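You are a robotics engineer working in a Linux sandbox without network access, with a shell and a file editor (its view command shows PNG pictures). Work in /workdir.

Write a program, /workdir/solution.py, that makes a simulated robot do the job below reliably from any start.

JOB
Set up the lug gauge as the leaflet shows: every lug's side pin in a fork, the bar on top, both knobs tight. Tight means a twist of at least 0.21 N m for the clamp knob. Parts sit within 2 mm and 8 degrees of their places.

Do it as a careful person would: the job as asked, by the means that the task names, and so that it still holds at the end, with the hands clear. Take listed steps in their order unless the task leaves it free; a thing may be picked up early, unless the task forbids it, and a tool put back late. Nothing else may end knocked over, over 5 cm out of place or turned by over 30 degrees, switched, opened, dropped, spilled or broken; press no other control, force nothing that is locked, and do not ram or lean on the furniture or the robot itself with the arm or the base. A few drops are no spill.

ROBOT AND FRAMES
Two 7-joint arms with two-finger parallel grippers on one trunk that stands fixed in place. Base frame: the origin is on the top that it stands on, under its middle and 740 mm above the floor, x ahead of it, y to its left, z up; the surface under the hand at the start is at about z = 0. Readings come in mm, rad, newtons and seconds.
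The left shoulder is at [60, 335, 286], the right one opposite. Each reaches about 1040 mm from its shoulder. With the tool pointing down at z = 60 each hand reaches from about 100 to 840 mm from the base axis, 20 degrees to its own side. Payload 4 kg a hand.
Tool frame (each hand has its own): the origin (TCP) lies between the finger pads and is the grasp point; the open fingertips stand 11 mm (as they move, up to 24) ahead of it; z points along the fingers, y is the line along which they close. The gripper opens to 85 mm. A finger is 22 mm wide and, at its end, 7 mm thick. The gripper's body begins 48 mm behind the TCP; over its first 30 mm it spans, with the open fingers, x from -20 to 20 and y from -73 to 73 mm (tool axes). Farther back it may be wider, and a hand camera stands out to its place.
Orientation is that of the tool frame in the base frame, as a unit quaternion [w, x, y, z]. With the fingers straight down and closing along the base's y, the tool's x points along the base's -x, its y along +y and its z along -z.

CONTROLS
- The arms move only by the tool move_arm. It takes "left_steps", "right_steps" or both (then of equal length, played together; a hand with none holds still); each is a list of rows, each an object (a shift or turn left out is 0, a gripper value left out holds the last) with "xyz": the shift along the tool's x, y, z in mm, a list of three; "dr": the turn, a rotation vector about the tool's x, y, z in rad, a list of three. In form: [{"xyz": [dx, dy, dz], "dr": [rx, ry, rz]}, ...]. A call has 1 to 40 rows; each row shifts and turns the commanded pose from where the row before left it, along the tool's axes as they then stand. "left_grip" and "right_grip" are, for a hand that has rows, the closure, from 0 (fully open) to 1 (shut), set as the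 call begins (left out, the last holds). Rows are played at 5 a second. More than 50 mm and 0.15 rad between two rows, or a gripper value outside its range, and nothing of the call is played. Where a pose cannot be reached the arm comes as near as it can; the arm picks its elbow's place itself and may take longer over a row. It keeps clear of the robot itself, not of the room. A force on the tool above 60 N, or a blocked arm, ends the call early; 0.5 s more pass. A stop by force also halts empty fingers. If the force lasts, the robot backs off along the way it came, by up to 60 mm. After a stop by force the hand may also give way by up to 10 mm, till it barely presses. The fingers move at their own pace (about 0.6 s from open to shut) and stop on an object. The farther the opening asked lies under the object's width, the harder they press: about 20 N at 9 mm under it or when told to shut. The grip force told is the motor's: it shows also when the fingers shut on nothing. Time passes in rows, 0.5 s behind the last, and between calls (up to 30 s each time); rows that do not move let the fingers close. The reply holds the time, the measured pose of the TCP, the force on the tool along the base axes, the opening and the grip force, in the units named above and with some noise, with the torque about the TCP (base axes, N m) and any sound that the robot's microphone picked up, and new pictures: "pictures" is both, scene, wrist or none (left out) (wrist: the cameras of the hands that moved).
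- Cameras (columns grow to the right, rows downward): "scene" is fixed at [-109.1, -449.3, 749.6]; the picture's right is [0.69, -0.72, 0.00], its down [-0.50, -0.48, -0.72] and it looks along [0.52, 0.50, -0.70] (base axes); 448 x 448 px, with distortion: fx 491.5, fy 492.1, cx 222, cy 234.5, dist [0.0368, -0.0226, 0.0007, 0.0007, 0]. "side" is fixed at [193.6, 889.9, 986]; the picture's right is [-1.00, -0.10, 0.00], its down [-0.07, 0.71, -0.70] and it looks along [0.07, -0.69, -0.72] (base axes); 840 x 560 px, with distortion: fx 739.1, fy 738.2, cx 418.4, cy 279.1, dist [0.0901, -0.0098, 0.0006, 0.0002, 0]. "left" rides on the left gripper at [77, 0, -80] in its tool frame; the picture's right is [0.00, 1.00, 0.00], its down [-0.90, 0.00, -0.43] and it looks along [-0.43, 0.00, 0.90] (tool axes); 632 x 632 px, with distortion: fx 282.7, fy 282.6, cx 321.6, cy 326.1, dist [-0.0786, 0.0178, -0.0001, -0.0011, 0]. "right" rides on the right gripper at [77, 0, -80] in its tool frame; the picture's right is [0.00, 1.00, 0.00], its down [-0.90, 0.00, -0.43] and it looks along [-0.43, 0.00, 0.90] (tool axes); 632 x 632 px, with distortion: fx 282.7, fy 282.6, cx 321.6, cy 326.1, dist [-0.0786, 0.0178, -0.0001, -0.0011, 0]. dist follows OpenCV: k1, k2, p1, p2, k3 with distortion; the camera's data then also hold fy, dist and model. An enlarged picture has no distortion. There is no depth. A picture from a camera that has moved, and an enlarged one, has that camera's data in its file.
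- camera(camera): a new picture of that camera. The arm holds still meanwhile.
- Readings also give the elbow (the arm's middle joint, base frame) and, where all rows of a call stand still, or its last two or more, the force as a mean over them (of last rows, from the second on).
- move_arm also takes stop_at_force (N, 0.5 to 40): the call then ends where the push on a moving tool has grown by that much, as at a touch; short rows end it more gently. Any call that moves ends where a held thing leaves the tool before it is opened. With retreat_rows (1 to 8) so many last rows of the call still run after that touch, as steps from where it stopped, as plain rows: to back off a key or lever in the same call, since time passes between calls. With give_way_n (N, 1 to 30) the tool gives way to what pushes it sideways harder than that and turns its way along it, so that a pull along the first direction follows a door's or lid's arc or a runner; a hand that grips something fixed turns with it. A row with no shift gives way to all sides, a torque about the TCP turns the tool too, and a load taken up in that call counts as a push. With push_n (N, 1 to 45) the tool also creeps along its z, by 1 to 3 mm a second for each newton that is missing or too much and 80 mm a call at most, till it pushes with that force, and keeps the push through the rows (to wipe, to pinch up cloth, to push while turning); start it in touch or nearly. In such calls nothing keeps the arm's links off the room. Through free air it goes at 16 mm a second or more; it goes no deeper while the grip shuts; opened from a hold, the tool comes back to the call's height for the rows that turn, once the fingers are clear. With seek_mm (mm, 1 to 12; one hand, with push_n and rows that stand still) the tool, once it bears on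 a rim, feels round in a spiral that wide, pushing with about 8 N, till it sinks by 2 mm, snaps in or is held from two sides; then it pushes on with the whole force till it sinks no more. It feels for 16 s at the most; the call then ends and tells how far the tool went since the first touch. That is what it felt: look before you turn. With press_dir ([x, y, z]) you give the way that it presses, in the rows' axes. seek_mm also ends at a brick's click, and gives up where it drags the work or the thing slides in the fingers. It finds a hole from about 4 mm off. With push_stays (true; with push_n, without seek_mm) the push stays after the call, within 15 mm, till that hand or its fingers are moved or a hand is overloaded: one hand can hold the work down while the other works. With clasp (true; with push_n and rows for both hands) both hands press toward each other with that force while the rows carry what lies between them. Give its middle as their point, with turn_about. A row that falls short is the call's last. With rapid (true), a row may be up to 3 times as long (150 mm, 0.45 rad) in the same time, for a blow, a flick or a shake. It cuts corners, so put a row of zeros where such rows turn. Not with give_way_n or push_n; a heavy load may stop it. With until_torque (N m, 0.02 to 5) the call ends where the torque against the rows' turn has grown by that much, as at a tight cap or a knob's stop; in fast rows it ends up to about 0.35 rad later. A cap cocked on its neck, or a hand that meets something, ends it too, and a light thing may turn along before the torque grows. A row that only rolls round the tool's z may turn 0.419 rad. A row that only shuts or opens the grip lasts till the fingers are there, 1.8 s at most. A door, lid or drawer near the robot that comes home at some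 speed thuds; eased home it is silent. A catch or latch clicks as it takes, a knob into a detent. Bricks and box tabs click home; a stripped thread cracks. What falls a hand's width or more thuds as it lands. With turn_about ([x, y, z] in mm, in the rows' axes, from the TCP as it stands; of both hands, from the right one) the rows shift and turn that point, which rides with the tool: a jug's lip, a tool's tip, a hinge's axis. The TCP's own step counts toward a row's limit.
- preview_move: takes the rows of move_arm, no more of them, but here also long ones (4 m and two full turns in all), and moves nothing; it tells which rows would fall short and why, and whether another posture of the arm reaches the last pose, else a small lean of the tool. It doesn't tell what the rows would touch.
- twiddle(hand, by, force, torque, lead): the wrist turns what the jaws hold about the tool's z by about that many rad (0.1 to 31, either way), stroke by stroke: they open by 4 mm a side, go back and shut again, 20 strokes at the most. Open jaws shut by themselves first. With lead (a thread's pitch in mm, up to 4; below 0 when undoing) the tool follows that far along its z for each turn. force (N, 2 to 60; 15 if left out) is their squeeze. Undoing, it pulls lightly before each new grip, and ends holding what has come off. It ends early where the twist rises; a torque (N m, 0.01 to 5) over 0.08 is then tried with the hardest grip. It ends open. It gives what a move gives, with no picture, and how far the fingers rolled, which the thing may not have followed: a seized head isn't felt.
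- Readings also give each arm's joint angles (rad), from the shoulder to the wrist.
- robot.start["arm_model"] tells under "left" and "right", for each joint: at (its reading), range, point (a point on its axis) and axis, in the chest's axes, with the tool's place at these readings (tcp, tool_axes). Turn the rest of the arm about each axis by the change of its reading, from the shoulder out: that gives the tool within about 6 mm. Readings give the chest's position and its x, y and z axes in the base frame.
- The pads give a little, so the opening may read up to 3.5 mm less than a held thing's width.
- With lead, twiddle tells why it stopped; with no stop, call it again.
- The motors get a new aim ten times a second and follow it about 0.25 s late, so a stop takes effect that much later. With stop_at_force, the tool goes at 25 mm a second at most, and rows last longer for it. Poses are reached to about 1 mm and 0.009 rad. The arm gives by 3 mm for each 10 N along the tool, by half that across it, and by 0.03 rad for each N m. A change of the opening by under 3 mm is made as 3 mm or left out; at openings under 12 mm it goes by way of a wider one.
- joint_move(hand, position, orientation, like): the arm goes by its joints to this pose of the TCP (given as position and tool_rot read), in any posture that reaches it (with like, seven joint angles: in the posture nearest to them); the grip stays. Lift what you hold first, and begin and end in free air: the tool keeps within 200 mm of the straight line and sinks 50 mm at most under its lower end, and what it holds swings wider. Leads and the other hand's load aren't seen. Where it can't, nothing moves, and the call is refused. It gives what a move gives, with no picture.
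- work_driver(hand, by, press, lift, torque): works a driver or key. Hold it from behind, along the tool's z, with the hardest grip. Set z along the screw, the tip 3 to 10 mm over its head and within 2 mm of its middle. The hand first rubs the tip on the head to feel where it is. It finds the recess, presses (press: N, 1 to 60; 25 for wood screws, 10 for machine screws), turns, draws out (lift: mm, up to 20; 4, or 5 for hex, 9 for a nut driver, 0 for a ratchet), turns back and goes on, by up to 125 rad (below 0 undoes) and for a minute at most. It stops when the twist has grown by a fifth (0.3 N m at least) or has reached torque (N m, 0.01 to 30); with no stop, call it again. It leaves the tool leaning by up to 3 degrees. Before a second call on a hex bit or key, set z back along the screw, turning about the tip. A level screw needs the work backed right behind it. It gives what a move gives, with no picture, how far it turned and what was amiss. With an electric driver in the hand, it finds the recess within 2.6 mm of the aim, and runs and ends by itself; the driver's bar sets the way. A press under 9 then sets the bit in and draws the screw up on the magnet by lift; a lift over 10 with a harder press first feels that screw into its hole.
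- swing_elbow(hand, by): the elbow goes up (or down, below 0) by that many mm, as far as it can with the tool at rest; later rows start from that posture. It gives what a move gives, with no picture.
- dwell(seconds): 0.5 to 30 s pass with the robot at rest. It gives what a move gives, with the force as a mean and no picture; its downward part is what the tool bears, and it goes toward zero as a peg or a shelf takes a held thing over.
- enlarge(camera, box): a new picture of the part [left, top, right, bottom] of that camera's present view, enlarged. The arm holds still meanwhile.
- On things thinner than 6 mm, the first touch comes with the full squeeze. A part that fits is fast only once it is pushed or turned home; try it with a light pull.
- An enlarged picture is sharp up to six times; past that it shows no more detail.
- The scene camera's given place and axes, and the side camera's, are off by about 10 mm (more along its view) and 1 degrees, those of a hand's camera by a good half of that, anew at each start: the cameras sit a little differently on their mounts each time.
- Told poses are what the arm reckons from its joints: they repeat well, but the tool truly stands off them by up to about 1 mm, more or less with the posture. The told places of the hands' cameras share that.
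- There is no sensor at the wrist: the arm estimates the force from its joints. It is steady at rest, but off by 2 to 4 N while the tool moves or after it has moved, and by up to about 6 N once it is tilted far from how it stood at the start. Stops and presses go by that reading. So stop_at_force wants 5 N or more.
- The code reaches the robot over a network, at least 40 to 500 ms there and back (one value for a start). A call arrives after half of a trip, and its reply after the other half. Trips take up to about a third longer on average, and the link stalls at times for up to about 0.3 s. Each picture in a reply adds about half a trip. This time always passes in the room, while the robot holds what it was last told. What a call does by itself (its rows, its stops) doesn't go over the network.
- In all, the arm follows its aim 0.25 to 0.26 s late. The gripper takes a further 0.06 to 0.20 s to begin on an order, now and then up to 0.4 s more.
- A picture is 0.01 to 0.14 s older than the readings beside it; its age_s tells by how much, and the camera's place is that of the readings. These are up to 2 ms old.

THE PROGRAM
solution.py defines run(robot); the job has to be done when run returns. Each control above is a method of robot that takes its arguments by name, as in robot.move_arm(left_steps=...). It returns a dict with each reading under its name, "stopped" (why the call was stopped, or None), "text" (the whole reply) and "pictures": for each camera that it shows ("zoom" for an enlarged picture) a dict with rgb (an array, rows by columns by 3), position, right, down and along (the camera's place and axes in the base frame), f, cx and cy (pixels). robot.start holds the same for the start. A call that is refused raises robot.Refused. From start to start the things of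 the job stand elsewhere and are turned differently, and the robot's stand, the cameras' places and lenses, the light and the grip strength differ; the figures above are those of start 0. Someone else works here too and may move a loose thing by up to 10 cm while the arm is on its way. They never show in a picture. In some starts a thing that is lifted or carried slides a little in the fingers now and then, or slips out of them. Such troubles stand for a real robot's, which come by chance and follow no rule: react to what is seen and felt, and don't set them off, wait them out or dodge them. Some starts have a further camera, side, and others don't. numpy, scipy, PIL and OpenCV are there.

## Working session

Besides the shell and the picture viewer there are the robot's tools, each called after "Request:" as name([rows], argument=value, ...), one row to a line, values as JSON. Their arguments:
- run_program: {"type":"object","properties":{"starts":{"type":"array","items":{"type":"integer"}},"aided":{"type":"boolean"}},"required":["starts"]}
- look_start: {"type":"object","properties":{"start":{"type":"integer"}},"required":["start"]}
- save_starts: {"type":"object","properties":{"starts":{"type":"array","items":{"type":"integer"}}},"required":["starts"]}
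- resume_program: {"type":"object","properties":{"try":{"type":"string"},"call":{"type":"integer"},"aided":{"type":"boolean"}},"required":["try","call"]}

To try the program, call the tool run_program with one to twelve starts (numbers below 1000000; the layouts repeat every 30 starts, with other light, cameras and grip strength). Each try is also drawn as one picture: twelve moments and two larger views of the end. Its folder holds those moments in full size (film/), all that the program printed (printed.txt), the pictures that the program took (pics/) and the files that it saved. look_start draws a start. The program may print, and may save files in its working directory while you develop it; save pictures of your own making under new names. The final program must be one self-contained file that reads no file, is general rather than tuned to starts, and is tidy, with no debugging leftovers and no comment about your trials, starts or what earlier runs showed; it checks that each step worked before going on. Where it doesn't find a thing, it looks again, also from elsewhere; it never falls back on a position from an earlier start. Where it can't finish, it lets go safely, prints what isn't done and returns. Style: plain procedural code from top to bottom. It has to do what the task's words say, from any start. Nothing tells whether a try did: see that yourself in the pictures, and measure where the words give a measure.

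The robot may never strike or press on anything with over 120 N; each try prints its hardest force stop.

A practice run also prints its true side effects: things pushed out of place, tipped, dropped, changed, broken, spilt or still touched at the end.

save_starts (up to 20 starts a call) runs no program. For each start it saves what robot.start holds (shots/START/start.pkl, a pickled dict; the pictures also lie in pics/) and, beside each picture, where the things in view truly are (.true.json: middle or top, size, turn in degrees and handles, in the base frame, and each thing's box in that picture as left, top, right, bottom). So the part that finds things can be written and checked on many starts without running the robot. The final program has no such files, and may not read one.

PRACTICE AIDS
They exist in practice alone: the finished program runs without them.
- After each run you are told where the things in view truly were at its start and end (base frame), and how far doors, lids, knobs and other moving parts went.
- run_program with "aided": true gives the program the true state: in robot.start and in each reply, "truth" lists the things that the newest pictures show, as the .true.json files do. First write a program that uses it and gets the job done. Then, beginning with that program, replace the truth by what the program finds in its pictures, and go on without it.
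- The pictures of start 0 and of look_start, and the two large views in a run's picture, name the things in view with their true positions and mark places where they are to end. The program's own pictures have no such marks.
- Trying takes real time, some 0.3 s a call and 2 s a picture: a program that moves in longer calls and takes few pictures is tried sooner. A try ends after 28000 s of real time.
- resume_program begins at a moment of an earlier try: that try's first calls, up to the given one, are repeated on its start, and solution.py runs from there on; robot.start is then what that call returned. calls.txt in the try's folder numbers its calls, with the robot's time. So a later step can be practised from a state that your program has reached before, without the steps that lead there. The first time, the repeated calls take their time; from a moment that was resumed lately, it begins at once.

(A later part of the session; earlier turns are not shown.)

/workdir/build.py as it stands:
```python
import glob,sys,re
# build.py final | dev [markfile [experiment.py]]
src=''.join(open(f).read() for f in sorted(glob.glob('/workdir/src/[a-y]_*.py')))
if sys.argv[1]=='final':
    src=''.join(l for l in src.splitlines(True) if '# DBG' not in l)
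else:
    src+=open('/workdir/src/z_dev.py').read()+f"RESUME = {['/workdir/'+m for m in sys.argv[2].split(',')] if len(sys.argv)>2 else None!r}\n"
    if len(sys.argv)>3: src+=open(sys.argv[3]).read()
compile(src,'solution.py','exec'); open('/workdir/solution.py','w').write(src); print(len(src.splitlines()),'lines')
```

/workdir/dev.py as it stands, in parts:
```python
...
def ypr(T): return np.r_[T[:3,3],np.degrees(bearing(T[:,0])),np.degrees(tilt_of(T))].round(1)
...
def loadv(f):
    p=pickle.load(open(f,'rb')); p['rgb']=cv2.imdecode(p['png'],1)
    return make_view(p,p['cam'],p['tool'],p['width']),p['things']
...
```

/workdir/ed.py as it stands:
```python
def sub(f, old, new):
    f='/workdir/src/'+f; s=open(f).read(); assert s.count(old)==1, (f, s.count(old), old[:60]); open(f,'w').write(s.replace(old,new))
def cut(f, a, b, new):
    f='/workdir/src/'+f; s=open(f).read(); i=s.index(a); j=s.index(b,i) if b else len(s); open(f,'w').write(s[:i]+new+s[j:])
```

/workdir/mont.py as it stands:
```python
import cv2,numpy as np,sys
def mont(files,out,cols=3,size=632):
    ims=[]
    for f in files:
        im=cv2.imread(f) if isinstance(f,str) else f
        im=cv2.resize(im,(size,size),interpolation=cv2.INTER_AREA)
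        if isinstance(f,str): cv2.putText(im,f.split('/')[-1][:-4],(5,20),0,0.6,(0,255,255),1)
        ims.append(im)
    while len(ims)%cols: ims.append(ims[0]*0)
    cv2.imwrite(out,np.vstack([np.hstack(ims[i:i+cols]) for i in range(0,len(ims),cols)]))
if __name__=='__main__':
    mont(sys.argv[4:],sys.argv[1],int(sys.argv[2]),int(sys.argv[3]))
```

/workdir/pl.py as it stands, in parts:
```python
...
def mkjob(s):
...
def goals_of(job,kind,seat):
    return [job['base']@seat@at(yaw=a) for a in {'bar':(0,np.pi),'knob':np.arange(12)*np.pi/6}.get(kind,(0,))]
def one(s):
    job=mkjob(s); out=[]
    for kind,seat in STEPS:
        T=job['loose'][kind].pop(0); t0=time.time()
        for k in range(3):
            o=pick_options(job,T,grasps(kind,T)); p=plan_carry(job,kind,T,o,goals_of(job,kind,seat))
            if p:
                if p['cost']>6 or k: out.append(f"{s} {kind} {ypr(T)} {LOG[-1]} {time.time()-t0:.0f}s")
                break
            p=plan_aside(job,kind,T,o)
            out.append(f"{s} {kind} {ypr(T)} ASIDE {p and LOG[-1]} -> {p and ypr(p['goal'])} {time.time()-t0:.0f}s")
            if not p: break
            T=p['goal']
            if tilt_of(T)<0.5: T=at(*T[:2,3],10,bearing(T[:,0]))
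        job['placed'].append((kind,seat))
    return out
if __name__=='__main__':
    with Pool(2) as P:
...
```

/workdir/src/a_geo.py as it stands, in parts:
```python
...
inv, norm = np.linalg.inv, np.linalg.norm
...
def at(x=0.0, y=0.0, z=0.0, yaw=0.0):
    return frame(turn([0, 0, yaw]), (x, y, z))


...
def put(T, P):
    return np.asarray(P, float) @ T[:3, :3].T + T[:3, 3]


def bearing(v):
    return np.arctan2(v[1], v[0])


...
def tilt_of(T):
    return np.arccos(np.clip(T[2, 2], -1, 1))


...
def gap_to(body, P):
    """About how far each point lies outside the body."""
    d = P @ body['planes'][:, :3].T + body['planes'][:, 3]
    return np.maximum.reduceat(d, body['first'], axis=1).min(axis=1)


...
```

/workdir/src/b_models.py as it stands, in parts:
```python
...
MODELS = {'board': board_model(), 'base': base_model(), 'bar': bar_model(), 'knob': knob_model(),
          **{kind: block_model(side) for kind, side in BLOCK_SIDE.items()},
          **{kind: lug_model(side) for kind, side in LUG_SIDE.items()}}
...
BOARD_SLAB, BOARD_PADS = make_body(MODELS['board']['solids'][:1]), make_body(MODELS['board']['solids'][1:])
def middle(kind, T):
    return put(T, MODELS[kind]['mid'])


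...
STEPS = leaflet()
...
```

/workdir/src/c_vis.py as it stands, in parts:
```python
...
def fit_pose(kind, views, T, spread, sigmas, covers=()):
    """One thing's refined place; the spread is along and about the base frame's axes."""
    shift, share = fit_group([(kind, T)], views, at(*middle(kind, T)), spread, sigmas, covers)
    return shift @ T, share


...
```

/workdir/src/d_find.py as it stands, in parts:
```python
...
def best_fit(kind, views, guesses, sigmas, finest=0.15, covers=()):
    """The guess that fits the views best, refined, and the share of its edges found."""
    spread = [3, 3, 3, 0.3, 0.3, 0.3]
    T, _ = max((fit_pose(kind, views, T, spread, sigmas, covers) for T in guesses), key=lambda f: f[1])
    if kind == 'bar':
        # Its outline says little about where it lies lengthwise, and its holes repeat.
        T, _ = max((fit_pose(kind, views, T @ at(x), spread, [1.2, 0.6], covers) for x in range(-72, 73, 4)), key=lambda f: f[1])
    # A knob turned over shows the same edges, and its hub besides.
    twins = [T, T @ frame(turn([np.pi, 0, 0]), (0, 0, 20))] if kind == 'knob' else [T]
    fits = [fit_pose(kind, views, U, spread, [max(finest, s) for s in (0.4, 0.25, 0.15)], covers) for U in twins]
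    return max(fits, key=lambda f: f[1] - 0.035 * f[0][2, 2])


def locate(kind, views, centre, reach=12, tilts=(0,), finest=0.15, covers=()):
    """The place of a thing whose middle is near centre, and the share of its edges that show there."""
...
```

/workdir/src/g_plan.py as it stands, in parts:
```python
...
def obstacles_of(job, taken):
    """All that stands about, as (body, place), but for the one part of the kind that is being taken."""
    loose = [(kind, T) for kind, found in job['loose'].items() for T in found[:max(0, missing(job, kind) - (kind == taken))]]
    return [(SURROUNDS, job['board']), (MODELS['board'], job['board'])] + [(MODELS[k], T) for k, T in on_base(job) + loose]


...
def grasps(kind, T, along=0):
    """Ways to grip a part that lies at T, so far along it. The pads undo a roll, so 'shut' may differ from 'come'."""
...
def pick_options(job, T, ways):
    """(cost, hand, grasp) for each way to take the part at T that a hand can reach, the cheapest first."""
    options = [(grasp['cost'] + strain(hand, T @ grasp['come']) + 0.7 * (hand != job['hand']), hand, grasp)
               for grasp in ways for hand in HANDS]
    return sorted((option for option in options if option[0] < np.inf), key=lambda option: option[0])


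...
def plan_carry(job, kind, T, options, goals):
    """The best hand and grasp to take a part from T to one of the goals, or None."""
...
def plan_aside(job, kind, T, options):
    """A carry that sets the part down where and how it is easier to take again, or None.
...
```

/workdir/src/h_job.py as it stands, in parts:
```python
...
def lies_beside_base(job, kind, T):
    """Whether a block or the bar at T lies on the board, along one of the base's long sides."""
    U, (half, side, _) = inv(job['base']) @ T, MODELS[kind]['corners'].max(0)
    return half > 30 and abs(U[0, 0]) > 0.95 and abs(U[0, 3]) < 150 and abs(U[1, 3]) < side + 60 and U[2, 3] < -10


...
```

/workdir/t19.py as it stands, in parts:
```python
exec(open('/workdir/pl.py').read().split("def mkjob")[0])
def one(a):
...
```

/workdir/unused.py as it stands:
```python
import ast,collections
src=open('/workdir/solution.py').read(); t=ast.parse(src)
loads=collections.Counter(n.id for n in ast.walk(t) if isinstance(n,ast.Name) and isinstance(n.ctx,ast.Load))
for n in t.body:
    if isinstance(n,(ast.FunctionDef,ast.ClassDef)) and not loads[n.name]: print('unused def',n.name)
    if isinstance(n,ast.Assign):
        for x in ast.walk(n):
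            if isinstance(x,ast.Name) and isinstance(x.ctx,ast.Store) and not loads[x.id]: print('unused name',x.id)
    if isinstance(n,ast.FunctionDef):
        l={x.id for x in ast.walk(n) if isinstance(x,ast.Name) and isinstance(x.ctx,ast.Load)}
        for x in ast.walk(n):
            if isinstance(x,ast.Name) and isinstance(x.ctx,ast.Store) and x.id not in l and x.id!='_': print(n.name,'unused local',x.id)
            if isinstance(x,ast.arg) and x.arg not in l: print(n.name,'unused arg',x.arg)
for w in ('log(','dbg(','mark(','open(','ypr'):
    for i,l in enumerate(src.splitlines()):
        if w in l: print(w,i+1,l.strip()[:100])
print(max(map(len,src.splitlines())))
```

```bash
cd /workdir && cat > t21.py <<'E'
exec(open('/workdir/dev.py').read())
vs=[loadv(f'runs/056_start168/d00{k}_close_gold.pkl') for k in (1,2)]
T=vs[0][1][0][1]; views=[v for v,_ in vs]; c=middle('gold',T)
print([norm(v['cam'][:3,3]-c) for v in views],[v['grain'] for v in views])
for fin in (0.15,0.2,0.23,0.3):
    U,s=locate('gold',views,c,18,(0,18,36),fin); print(fin,ypr(U),s)
for v in views: 
    U,s=fit_pose('gold',[v],T,[3,3,3,.3,.3,.3],[.4,.25,.15]); print(ypr(U),s)
for k in (15,21,27):
  vs=[loadv(f'runs/055_start168/d{j:03d}_close_gold.pkl') for j in (k,k+1)]
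  T=vs[0][1][0][1]; views=[v for v,_ in vs]; c=middle('gold',T)
  print([norm(v['cam'][:3,3]-c) for v in views],[round(locate('gold',views,c,18,(0,18,36),f)[1],2) for f in (.15,.2,.23)],[round(fit_pose('gold',[v],T,[3,3,3,.3,.3,.3],[.4,.25,.15])[1],2) for v in views])
E
python t21.py
```

```text
[np.float64(289.1009752348022), np.float64(288.10967894007183)] [np.float32(5.13278), np.float32(4.8333926)]
0.15 [ 159.5  338.7   11.8 -134.7    0.2] 0.4314630779549602
0.2 [ 159.3  338.7   11.7 -134.5    0.1] 0.5223753087729619
0.23 [ 159.3  338.7   11.7 -134.5    0.1] 0.5662068618955101
0.3 [ 159.3  338.7   11.7 -134.6    0.1] 0.6390797252994218
[ 158.4  338.4   10.5 -134.4    0.1] 0.5905232686252367
[ 157.7  339.1   10.4 -133.6    0.4] 0.6094437806691352
[np.float64(206.01222420607928), np.float64(205.0574341186312)] [0.58, 0.65, 0.68] [0.66, 0.62]
[np.float64(212.56690192653073), np.float64(210.97746442773683)] [0.66, 0.7, 0.72] [0.66, 0.67]
[np.float64(231.3674596806961), np.float64(230.48710129267553)] [0.57, 0.62, 0.65] [0.6, 0.58]
```

```bash
cd /workdir && python - <<'E'
from ed import *
sub('d_find.py',"""    fits = [fit_pose(kind, views, U, spread, [max(finest""","""    finest = max(finest, norm((views[0]['cam'] - T)[:3, 3]) / 1450)
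    fits = [fit_pose(kind, views, U, spread, [max(finest""")
E
python t21.py
cat > t22.py <<'E'
exec(open('/workdir/pl.py').read().split("def one(s)")[0])
def one(seed):
    r=np.random.default_rng(seed); s=seed%30; job=mkjob(s); n=int(r.integers(0,11))
    for kind,seat in STEPS[:n]:
        job['loose'][kind].pop(0); job['placed'].append((kind,seat))
    kind,seat=STEPS[n]; r.shuffle(job['loose'][kind]); T0=job['loose'][kind].pop(0); m=MODELS[kind]
    if tilt_of(T0)>0.5: return None
    for _ in range(200):
        a,d=r.uniform(0,6.28),r.uniform(50,100)
        T=at(T0[0,3]+d*np.cos(a),T0[1,3]+d*np.sin(a),10,bearing(T0[:,0])+r.uniform(-1,1)*(0.2 if kind=='bar' else 1))
        P=put(T,m['P']); g=gap_to(BOARD_SLAB,put(inv(job['board']),P)*[1,1,0]-[0,0,3])
        if g.min()>0: T=at(z=-10)@T; P=put(T,m['P'])
        elif g.max()>0: continue
        if min(norm(P[:,:2]-c,axis=1).min() for c in ([60,335],[60,-335]))<62 or norm(P[:,:2],axis=1).min()<100: continue
        if min(gap_to(b,put(inv(U),P+[0,0,1])).min()-(0.5 if k<2 else 4) for k,(b,U) in enumerate(obstacles_of(job,kind)))>0: break
    else: return None
    out=[f'{seed} {kind} {ypr(T)}']
    for k in range(4):
        o=pick_options(job,T,grasps(kind,T)); p=plan_carry(job,kind,T,o,goals_of(job,kind,seat))
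        if p: return out+['ok'] if k else 'ok'
        p=plan_aside(job,kind,T,o)
        if not p: return out+['FAIL beside' if lies_beside_base(job,kind,T) else 'FAIL']
        T=p['goal']; out.append(str(ypr(T)))
        if tilt_of(T)<0.7: T=at(*T[:2,3],10,bearing(T[:,0]))
    return out+['LOOP']
if __name__=='__main__':
    n=0
    with Pool(2) as P:
        for o in P.imap(one,range(450)):
            if o=='ok': n+=1
            elif o: print(*o,flush=True)
    print(n,'direct')
E
time python t22.py
```

```text
[np.float64(289.1009752348022), np.float64(288.10967894007183)] [np.float32(5.13278), np.float32(4.8333926)]
0.15 [ 159.3  338.7   11.7 -134.5    0.1] 0.5198015837470841
0.2 [ 159.3  338.7   11.7 -134.5    0.1] 0.5223753087729619
0.23 [ 159.3  338.7   11.7 -134.5    0.1] 0.5662068618955101
0.3 [ 159.3  338.7   11.7 -134.6    0.1] 0.6390797252994218
[ 158.4  338.4   10.5 -134.4    0.1] 0.5905232686252367
[ 157.7  339.1   10.4 -133.6    0.4] 0.6094437806691352
[np.float64(206.01222420607928), np.float64(205.0574341186312)] [0.58, 0.65, 0.68] [0.66, 0.62]
[np.float64(212.56690192653073), np.float64(210.97746442773683)] [0.66, 0.7, 0.72] [0.66, 0.67]
[np.float64(231.3674596806961), np.float64(230.48710129267553)] [0.59, 0.62, 0.65] [0.6, 0.58]
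61 gold [ 302.9  118.6   10.  -155.3    0. ] [271.6  -9.8  10.  149.7   0. ] ok
74 gold [391.2 288.4  10.  126.    0. ] [224.8  33.6  10.   36.    0. ] ok
175 bar [459.3 -10.7   0.  -90.    0. ] FAIL
294 white [142.3 -59.7   0.  -87.    0. ] FAIL
301 gold [ 417.   131.2   10.  -168.5    0. ] [269.5 -10.8  10.  136.5   0. ] ok
302 bar [510.8  97.1   0.  -90.1   0. ] FAIL
309 black [448.2  64.6  10.  -35.9   0. ] [ 291.4   70.2   10.  -125.9    0. ] ok
394 gold [376.3 108.3  10.  -19.8   0. ] [229.1  17.1  10.  -81.8   0. ] ok
406 bar [455.9  88.1   0.  -90.4   0. ] FAIL
418 black [404.5 -71.8  10.  -21.8   0. ] [ 241.8    9.2   10.  -111.8    0. ] ok
419 bar [366.2  24.7  10.  -92.1   0. ] FAIL beside
388 direct
real	4m29.009s
user	8m47.164s
sys	0m6.133s
```

```bash
cd /workdir && cp -r src src_bak11 && python build.py final && python unused.py && cp solution.py final_v2.py && sed -n 1,230p solution.py && grep -n -i -E "start [0-9]|trial|earlier run|DBG|pickle|open\(" solution.py
```

```text
1633 lines
unused def run
log( 236 red, green, blue = np.moveaxis(2 * np.log(img), 2, 0)
134
"""Sets up the lug gauge: the two blocks, six lugs, the bar and both knobs, in the leaflet's order.

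Parts are found by laying their edge models on the hand cameras' pictures. Each is lined up over its seat by sight,
pressed home by feel and looked at again. After a mishap the table is surveyed anew and the work goes on from there.
"""
from contextlib import suppress
from functools import lru_cache

import cv2
import numpy as np
from scipy.spatial import ConvexHull
from scipy.spatial.transform import Rotation

inv, norm = np.linalg.inv, np.linalg.norm


# ---------------------------------------------------------------- frames

def frame(R=np.eye(3), p=(0, 0, 0)):
    T = np.eye(4)
    T[:3, :3], T[:3, 3] = R, p
    return T


def turn(v):
    return Rotation.from_rotvec(v).as_matrix()


def rotvec(R):
    return Rotation.from_matrix(R[:3, :3]).as_rotvec()


def at(x=0.0, y=0.0, z=0.0, yaw=0.0):
    return frame(turn([0, 0, yaw]), (x, y, z))


def step_of(v):
    return frame(turn(v[3:6]), v[:3])


def put(T, P):
    return np.asarray(P, float) @ T[:3, :3].T + T[:3, 3]


def bearing(v):
    return np.arctan2(v[1], v[0])


def wrap(a):
    return (a + np.pi) % (2 * np.pi) - np.pi


def tilt_of(T):
    return np.arccos(np.clip(T[2, 2], -1, 1))


def is_near(A, B, shift, angle):
    return norm(A[:3, 3] - B[:3, 3]) < shift and norm(rotvec(inv(A) @ B)) < angle


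def grid(*axes):
    return np.stack(np.meshgrid(*axes, indexing='ij'), -1).reshape(-1, len(axes)).astype(float)


# ---------------------------------------------------------------- shapes

def box(x0, x1, y0, y1, z0, z1):
    return grid((x0, x1), (y0, y1), (z0, z1))


def lathe(x, y, profile, sides=16):
    a = np.arange(sides) * 2 * np.pi / sides
    return np.vstack([np.c_[x + r * np.cos(a), y + r * np.sin(a), np.full(sides, z)] for r, z in profile])


def make_body(solids):
    """A union of convex solids, each given by its corners."""
    planes = [np.unique(ConvexHull(s).equations.round(5), axis=0) for s in solids]
    corners = np.vstack(solids)
    mid = (corners.min(0) + corners.max(0)) / 2
    return {'solids': solids, 'planes': np.vstack(planes), 'first': np.cumsum([0] + [len(p) for p in planes[:-1]]),
            'corners': corners, 'mid': mid, 'radius': norm(corners - mid, axis=1).max()}


def gap_to(body, P):
    """About how far each point lies outside the body."""
    d = P @ body['planes'][:, :3].T + body['planes'][:, 3]
    return np.maximum.reduceat(d, body['first'], axis=1).min(axis=1)


def hidden(body, P, eye, margin=-0.08):
    """Which of the points the body hides from the eye (all in the body's frame)."""
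    s = P @ body['planes'][:, :3].T + body['planes'][:, 3] - margin
    d = (eye - P) @ body['planes'][:, :3].T + 1e-9
    enter = np.maximum.reduceat(np.where(d < 0, -s / d, 0), body['first'], axis=1)
    leave = np.minimum.reduceat(np.where(d > 0, -s / d, 1), body['first'], axis=1)
    return (np.maximum(enter, 0) < leave).any(axis=1)


def make_model(solids, holes=(), spacing=1.0):
    """A body with points along its edges; holes are rims (x, y, z, radius, 1 on top or -1 below)."""
    model, rows = make_body(solids), []
    for corners in solids:
        hull = ConvexHull(corners)
        for i, near in enumerate(hull.neighbors):
            for c, j in enumerate(near):
                n1, n2 = hull.equations[i, :3], hull.equations[j, :3]
                if j > i and n1 @ n2 < 0.9999:
                    a, b = corners[np.delete(hull.simplices[i], c)]
                    n = max(1, round(norm(b - a) / spacing))
                    rows += [np.r_[a + (b - a) * (m + 0.5) / n, (b - a) / norm(b - a), n1, n2] for m in range(n)]
    for x, y, z, r, side in holes:
        for a in np.linspace(0, 2 * np.pi, max(16, round(9 * r / spacing)), endpoint=False):
            rows.append([x + r * np.cos(a), y + r * np.sin(a), z, -np.sin(a), np.cos(a), 0, 0, 0, side, 0, 0, side])
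    P, T, N1, N2 = np.split(np.array(rows), 4, axis=1)
    free = (gap_to(model, P + 0.15 * N1 - 0.05 * N2) > 0) & (gap_to(model, P + 0.15 * N2 - 0.05 * N1) > 0)
    bend = (N1 * N2).sum(1)
    model.update(P=P[free], T=T[free], N1=N1[free], N2=N2[free], sharp=((bend < 0.75) | (bend > 0.9999))[free])
    return model


# ---------------------------------------------------------------- the kit's parts and the gripper (mm)

STUD_X, STUD_Y, STUD_TOP = 128.0, 9.0, 48.0
NESTS = np.array([-38.0, -5.0, 28.0])
BLOCK_SIDE = {'red': -1, 'white': 1}
LUG_SIDE = {'gold': -1, 'black': 1}


def board_model():
    """Origin in the middle of the top; y points away from the label."""
    pads = [box(x - 24, x + 24, y - 24, y + 24, 0, 4) for x in (-200, 200) for y in (-49.2, 12.8, 74.8)]
    rests = [box(x - 3, x + 3, 97, 127, 0, 8) for x in (-75, 75)]
    return make_model([box(-329.3, 329.3, -139.3, 139.3, -10, 0)] + pads + rests, spacing=5)


def base_model():
    """Origin in the middle of the top; the dowels stand toward -y."""
    dowels = [lathe(x, -20, [(3, 0), (3, 5.2), (1.6, 8.9)], 12) for x in (-81, -29, 21, 89)]
    studs = [lathe(x, STUD_Y, [(4, 0), (4, STUD_TOP - 2), (3.1, STUD_TOP)]) for x in (-STUD_X, STUD_X)]
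    return make_model([box(-144.4, 144.4, -35.5, 35.5, -16, 0)] + dowels + studs, spacing=2)


def block_model(side):
    """Origin in the middle of the bottom; three nests, each with a peg, two rails and a fork."""
    solids = [box(-52, 52, -24.5, 24.5, 0, 12)]
    rail = ((5.8, 12), (8.65, 12), (5.8, 13.75), (6.87, 15.13), (8.65, 15.13))
    prong = grid((2.72, 5.08), (12, 19.5))
    for x in side * NESTS:
        solids.append(lathe(x, -6, [(2, 12), (2, 15.7), (1, 17.57)], 12))
        for k in (-1, 1):
            solids.append(np.array([[x + k * a, y, z] for y in (0.5, 16.55) for a, z in rail]))
            solids.append(np.array([[x + side * a, 11.5 + k * y, z] for a in (11.1, 14.9) for y, z in prong]))
    return make_model(solids, [(k * (30 + 4 * side), -17.5, 12, 3.32, 1) for k in (-1, 1)], 1.5)


def lug_model(side):
    """Origin under the middle of the cube; the tongue points along x, the side pin along side * y."""
    def side_pin(profile):
        return lathe(0, 6.63, profile, 12)[:, [0, 2, 1]] * [1, side, 1]
    tongue = np.vstack([box(0, 1, -5.5, 5.5, 0, 2.4), lathe(17.55, 0, [(5.5, 0), (5.5, 2.4)])])
    solids = [box(-5, 5, -5.5, 5.5, 0, 11.2), tongue, lathe(0, 0, [(1.8, 11), (1.8, 15.4), (1.3, 15.9)], 12),
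              side_pin([(1.95, 4), (1.95, 14.7), (1.45, 15.2)]), side_pin([(2.6, 4), (2.6, 8)])]
    return make_model(solids, [(17.55, 0, 2.4, 2.32, 1), (17.55, 0, 0, 2.32, -1)], 0.7)


def bar_model():
    """Origin in the middle of the bottom."""
    holes = [(k * STUD_X, 0, 10, 4.16, 1) for k in (-1, 1)]
    holes += [(k * (55 + x), 0, 10, 2.5, 1) for k in (-1, 1) for x in NESTS]
    return make_model([box(-140, 140, -9, 9, 0, 10)], holes, 2)


def knob_model():
    """Origin under the hub; twelve flats."""
    solids = [lathe(0, 0, [(14.9, 5), (14.9, 15)], 12), lathe(0, 0, [(8, 0), (8, 5)], 12)]
    return make_model(solids, [(0, 0, 15, 4.36, 1), (0, 0, 0, 4.36, -1)], 0.8)


def tip_z(width):
    """How far the fingertips stand ahead of the TCP at this opening."""
    return np.sqrt(57.15 ** 2 - (width / 2 - 5.5) ** 2) - 32.85


def pad_corners(side):
    """A finger's pad, with the origin at the tip of its inner face."""
    rim = [(6.1 + 4.9 * np.cos(a), 4.9 * np.sin(a) - 4.9) for a in np.linspace(0, np.pi / 2, 5)] + [(11, -37.5)]
    return np.array([[k * x, side * y, z] for x, z in rim for k in (-1, 1) for y in (0, 6.6)])


def finger_solids(width):
    """Both fingers in the tool frame: pads, the ribs behind them and the links above."""
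    pad = box(-11, 11, 0, 6.6, -37.5, 0)
    rib = np.vstack([box(-8, 8, 6, y, -38, z) for y, z in ((7, -4.5), (11.5, -7), (14, -12))])
    link = np.vstack([box(-14, 14, -1, 20, -50, -36), box(-19, 19, -1, 32, -72, -55)])
    return [(s + [0, width / 2, tip_z(width)]) * [1, side, 1] for side in (-1, 1) for s in (pad, rib, link)]


MODELS = {'board': board_model(), 'base': base_model(), 'bar': bar_model(), 'knob': knob_model(),
          **{kind: block_model(side) for kind, side in BLOCK_SIDE.items()},
          **{kind: lug_model(side) for kind, side in LUG_SIDE.items()}}
PADS = {side: make_model([pad_corners(side)], spacing=0.5) for side in (-1, 1)}
KNOB_HOLE = make_body([lathe(0, 0, [(4.1, -0.1), (4.1, 0.1)])])
BOARD_SLAB, BOARD_PADS = make_body(MODELS['board']['solids'][:1]), make_body(MODELS['board']['solids'][1:])


def middle(kind, T):
    return put(T, MODELS[kind]['mid'])


def leaflet():
    """The leaflet's steps in order: each part's kind and its seat in the base's frame."""
    blocks = {kind: at(55 * side, -2.5, 0) for kind, side in BLOCK_SIDE.items()}
    steps = list(blocks.items())
    for block, lug in (('red', 'gold'), ('white', 'black')):
        steps += [(lug, blocks[block] @ at(LUG_SIDE[lug] * x, 11.53, 12, -np.pi / 2)) for x in NESTS]
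    return steps + [('bar', at(0, STUD_Y, 23.2))] + [('knob', at(x, STUD_Y, 33.2)) for x in (-STUD_X, STUD_X)]


STEPS = leaflet()
BAR_SEAT = dict(STEPS)['bar']


def steps_left(job):
    return [step for step in STEPS if not any(step[0] == kind and np.allclose(step[1], seat) for kind, seat in job['placed'])]


def missing(job, kind):
    return sum(k == kind for k, _ in steps_left(job))
```

```bash
cd /workdir && grep -n "KNOB_HOLE" solution.py
```

```text
203:KNOB_HOLE = make_body([lathe(0, 0, [(4.1, -0.1), (4.1, 0.1)])])
405:                mask += 2 * shadow(KNOB_HOLE, T @ at(z=15 * (R[:, 2] @ (eye - centre) > 0)), eye, centre, m, res)
```

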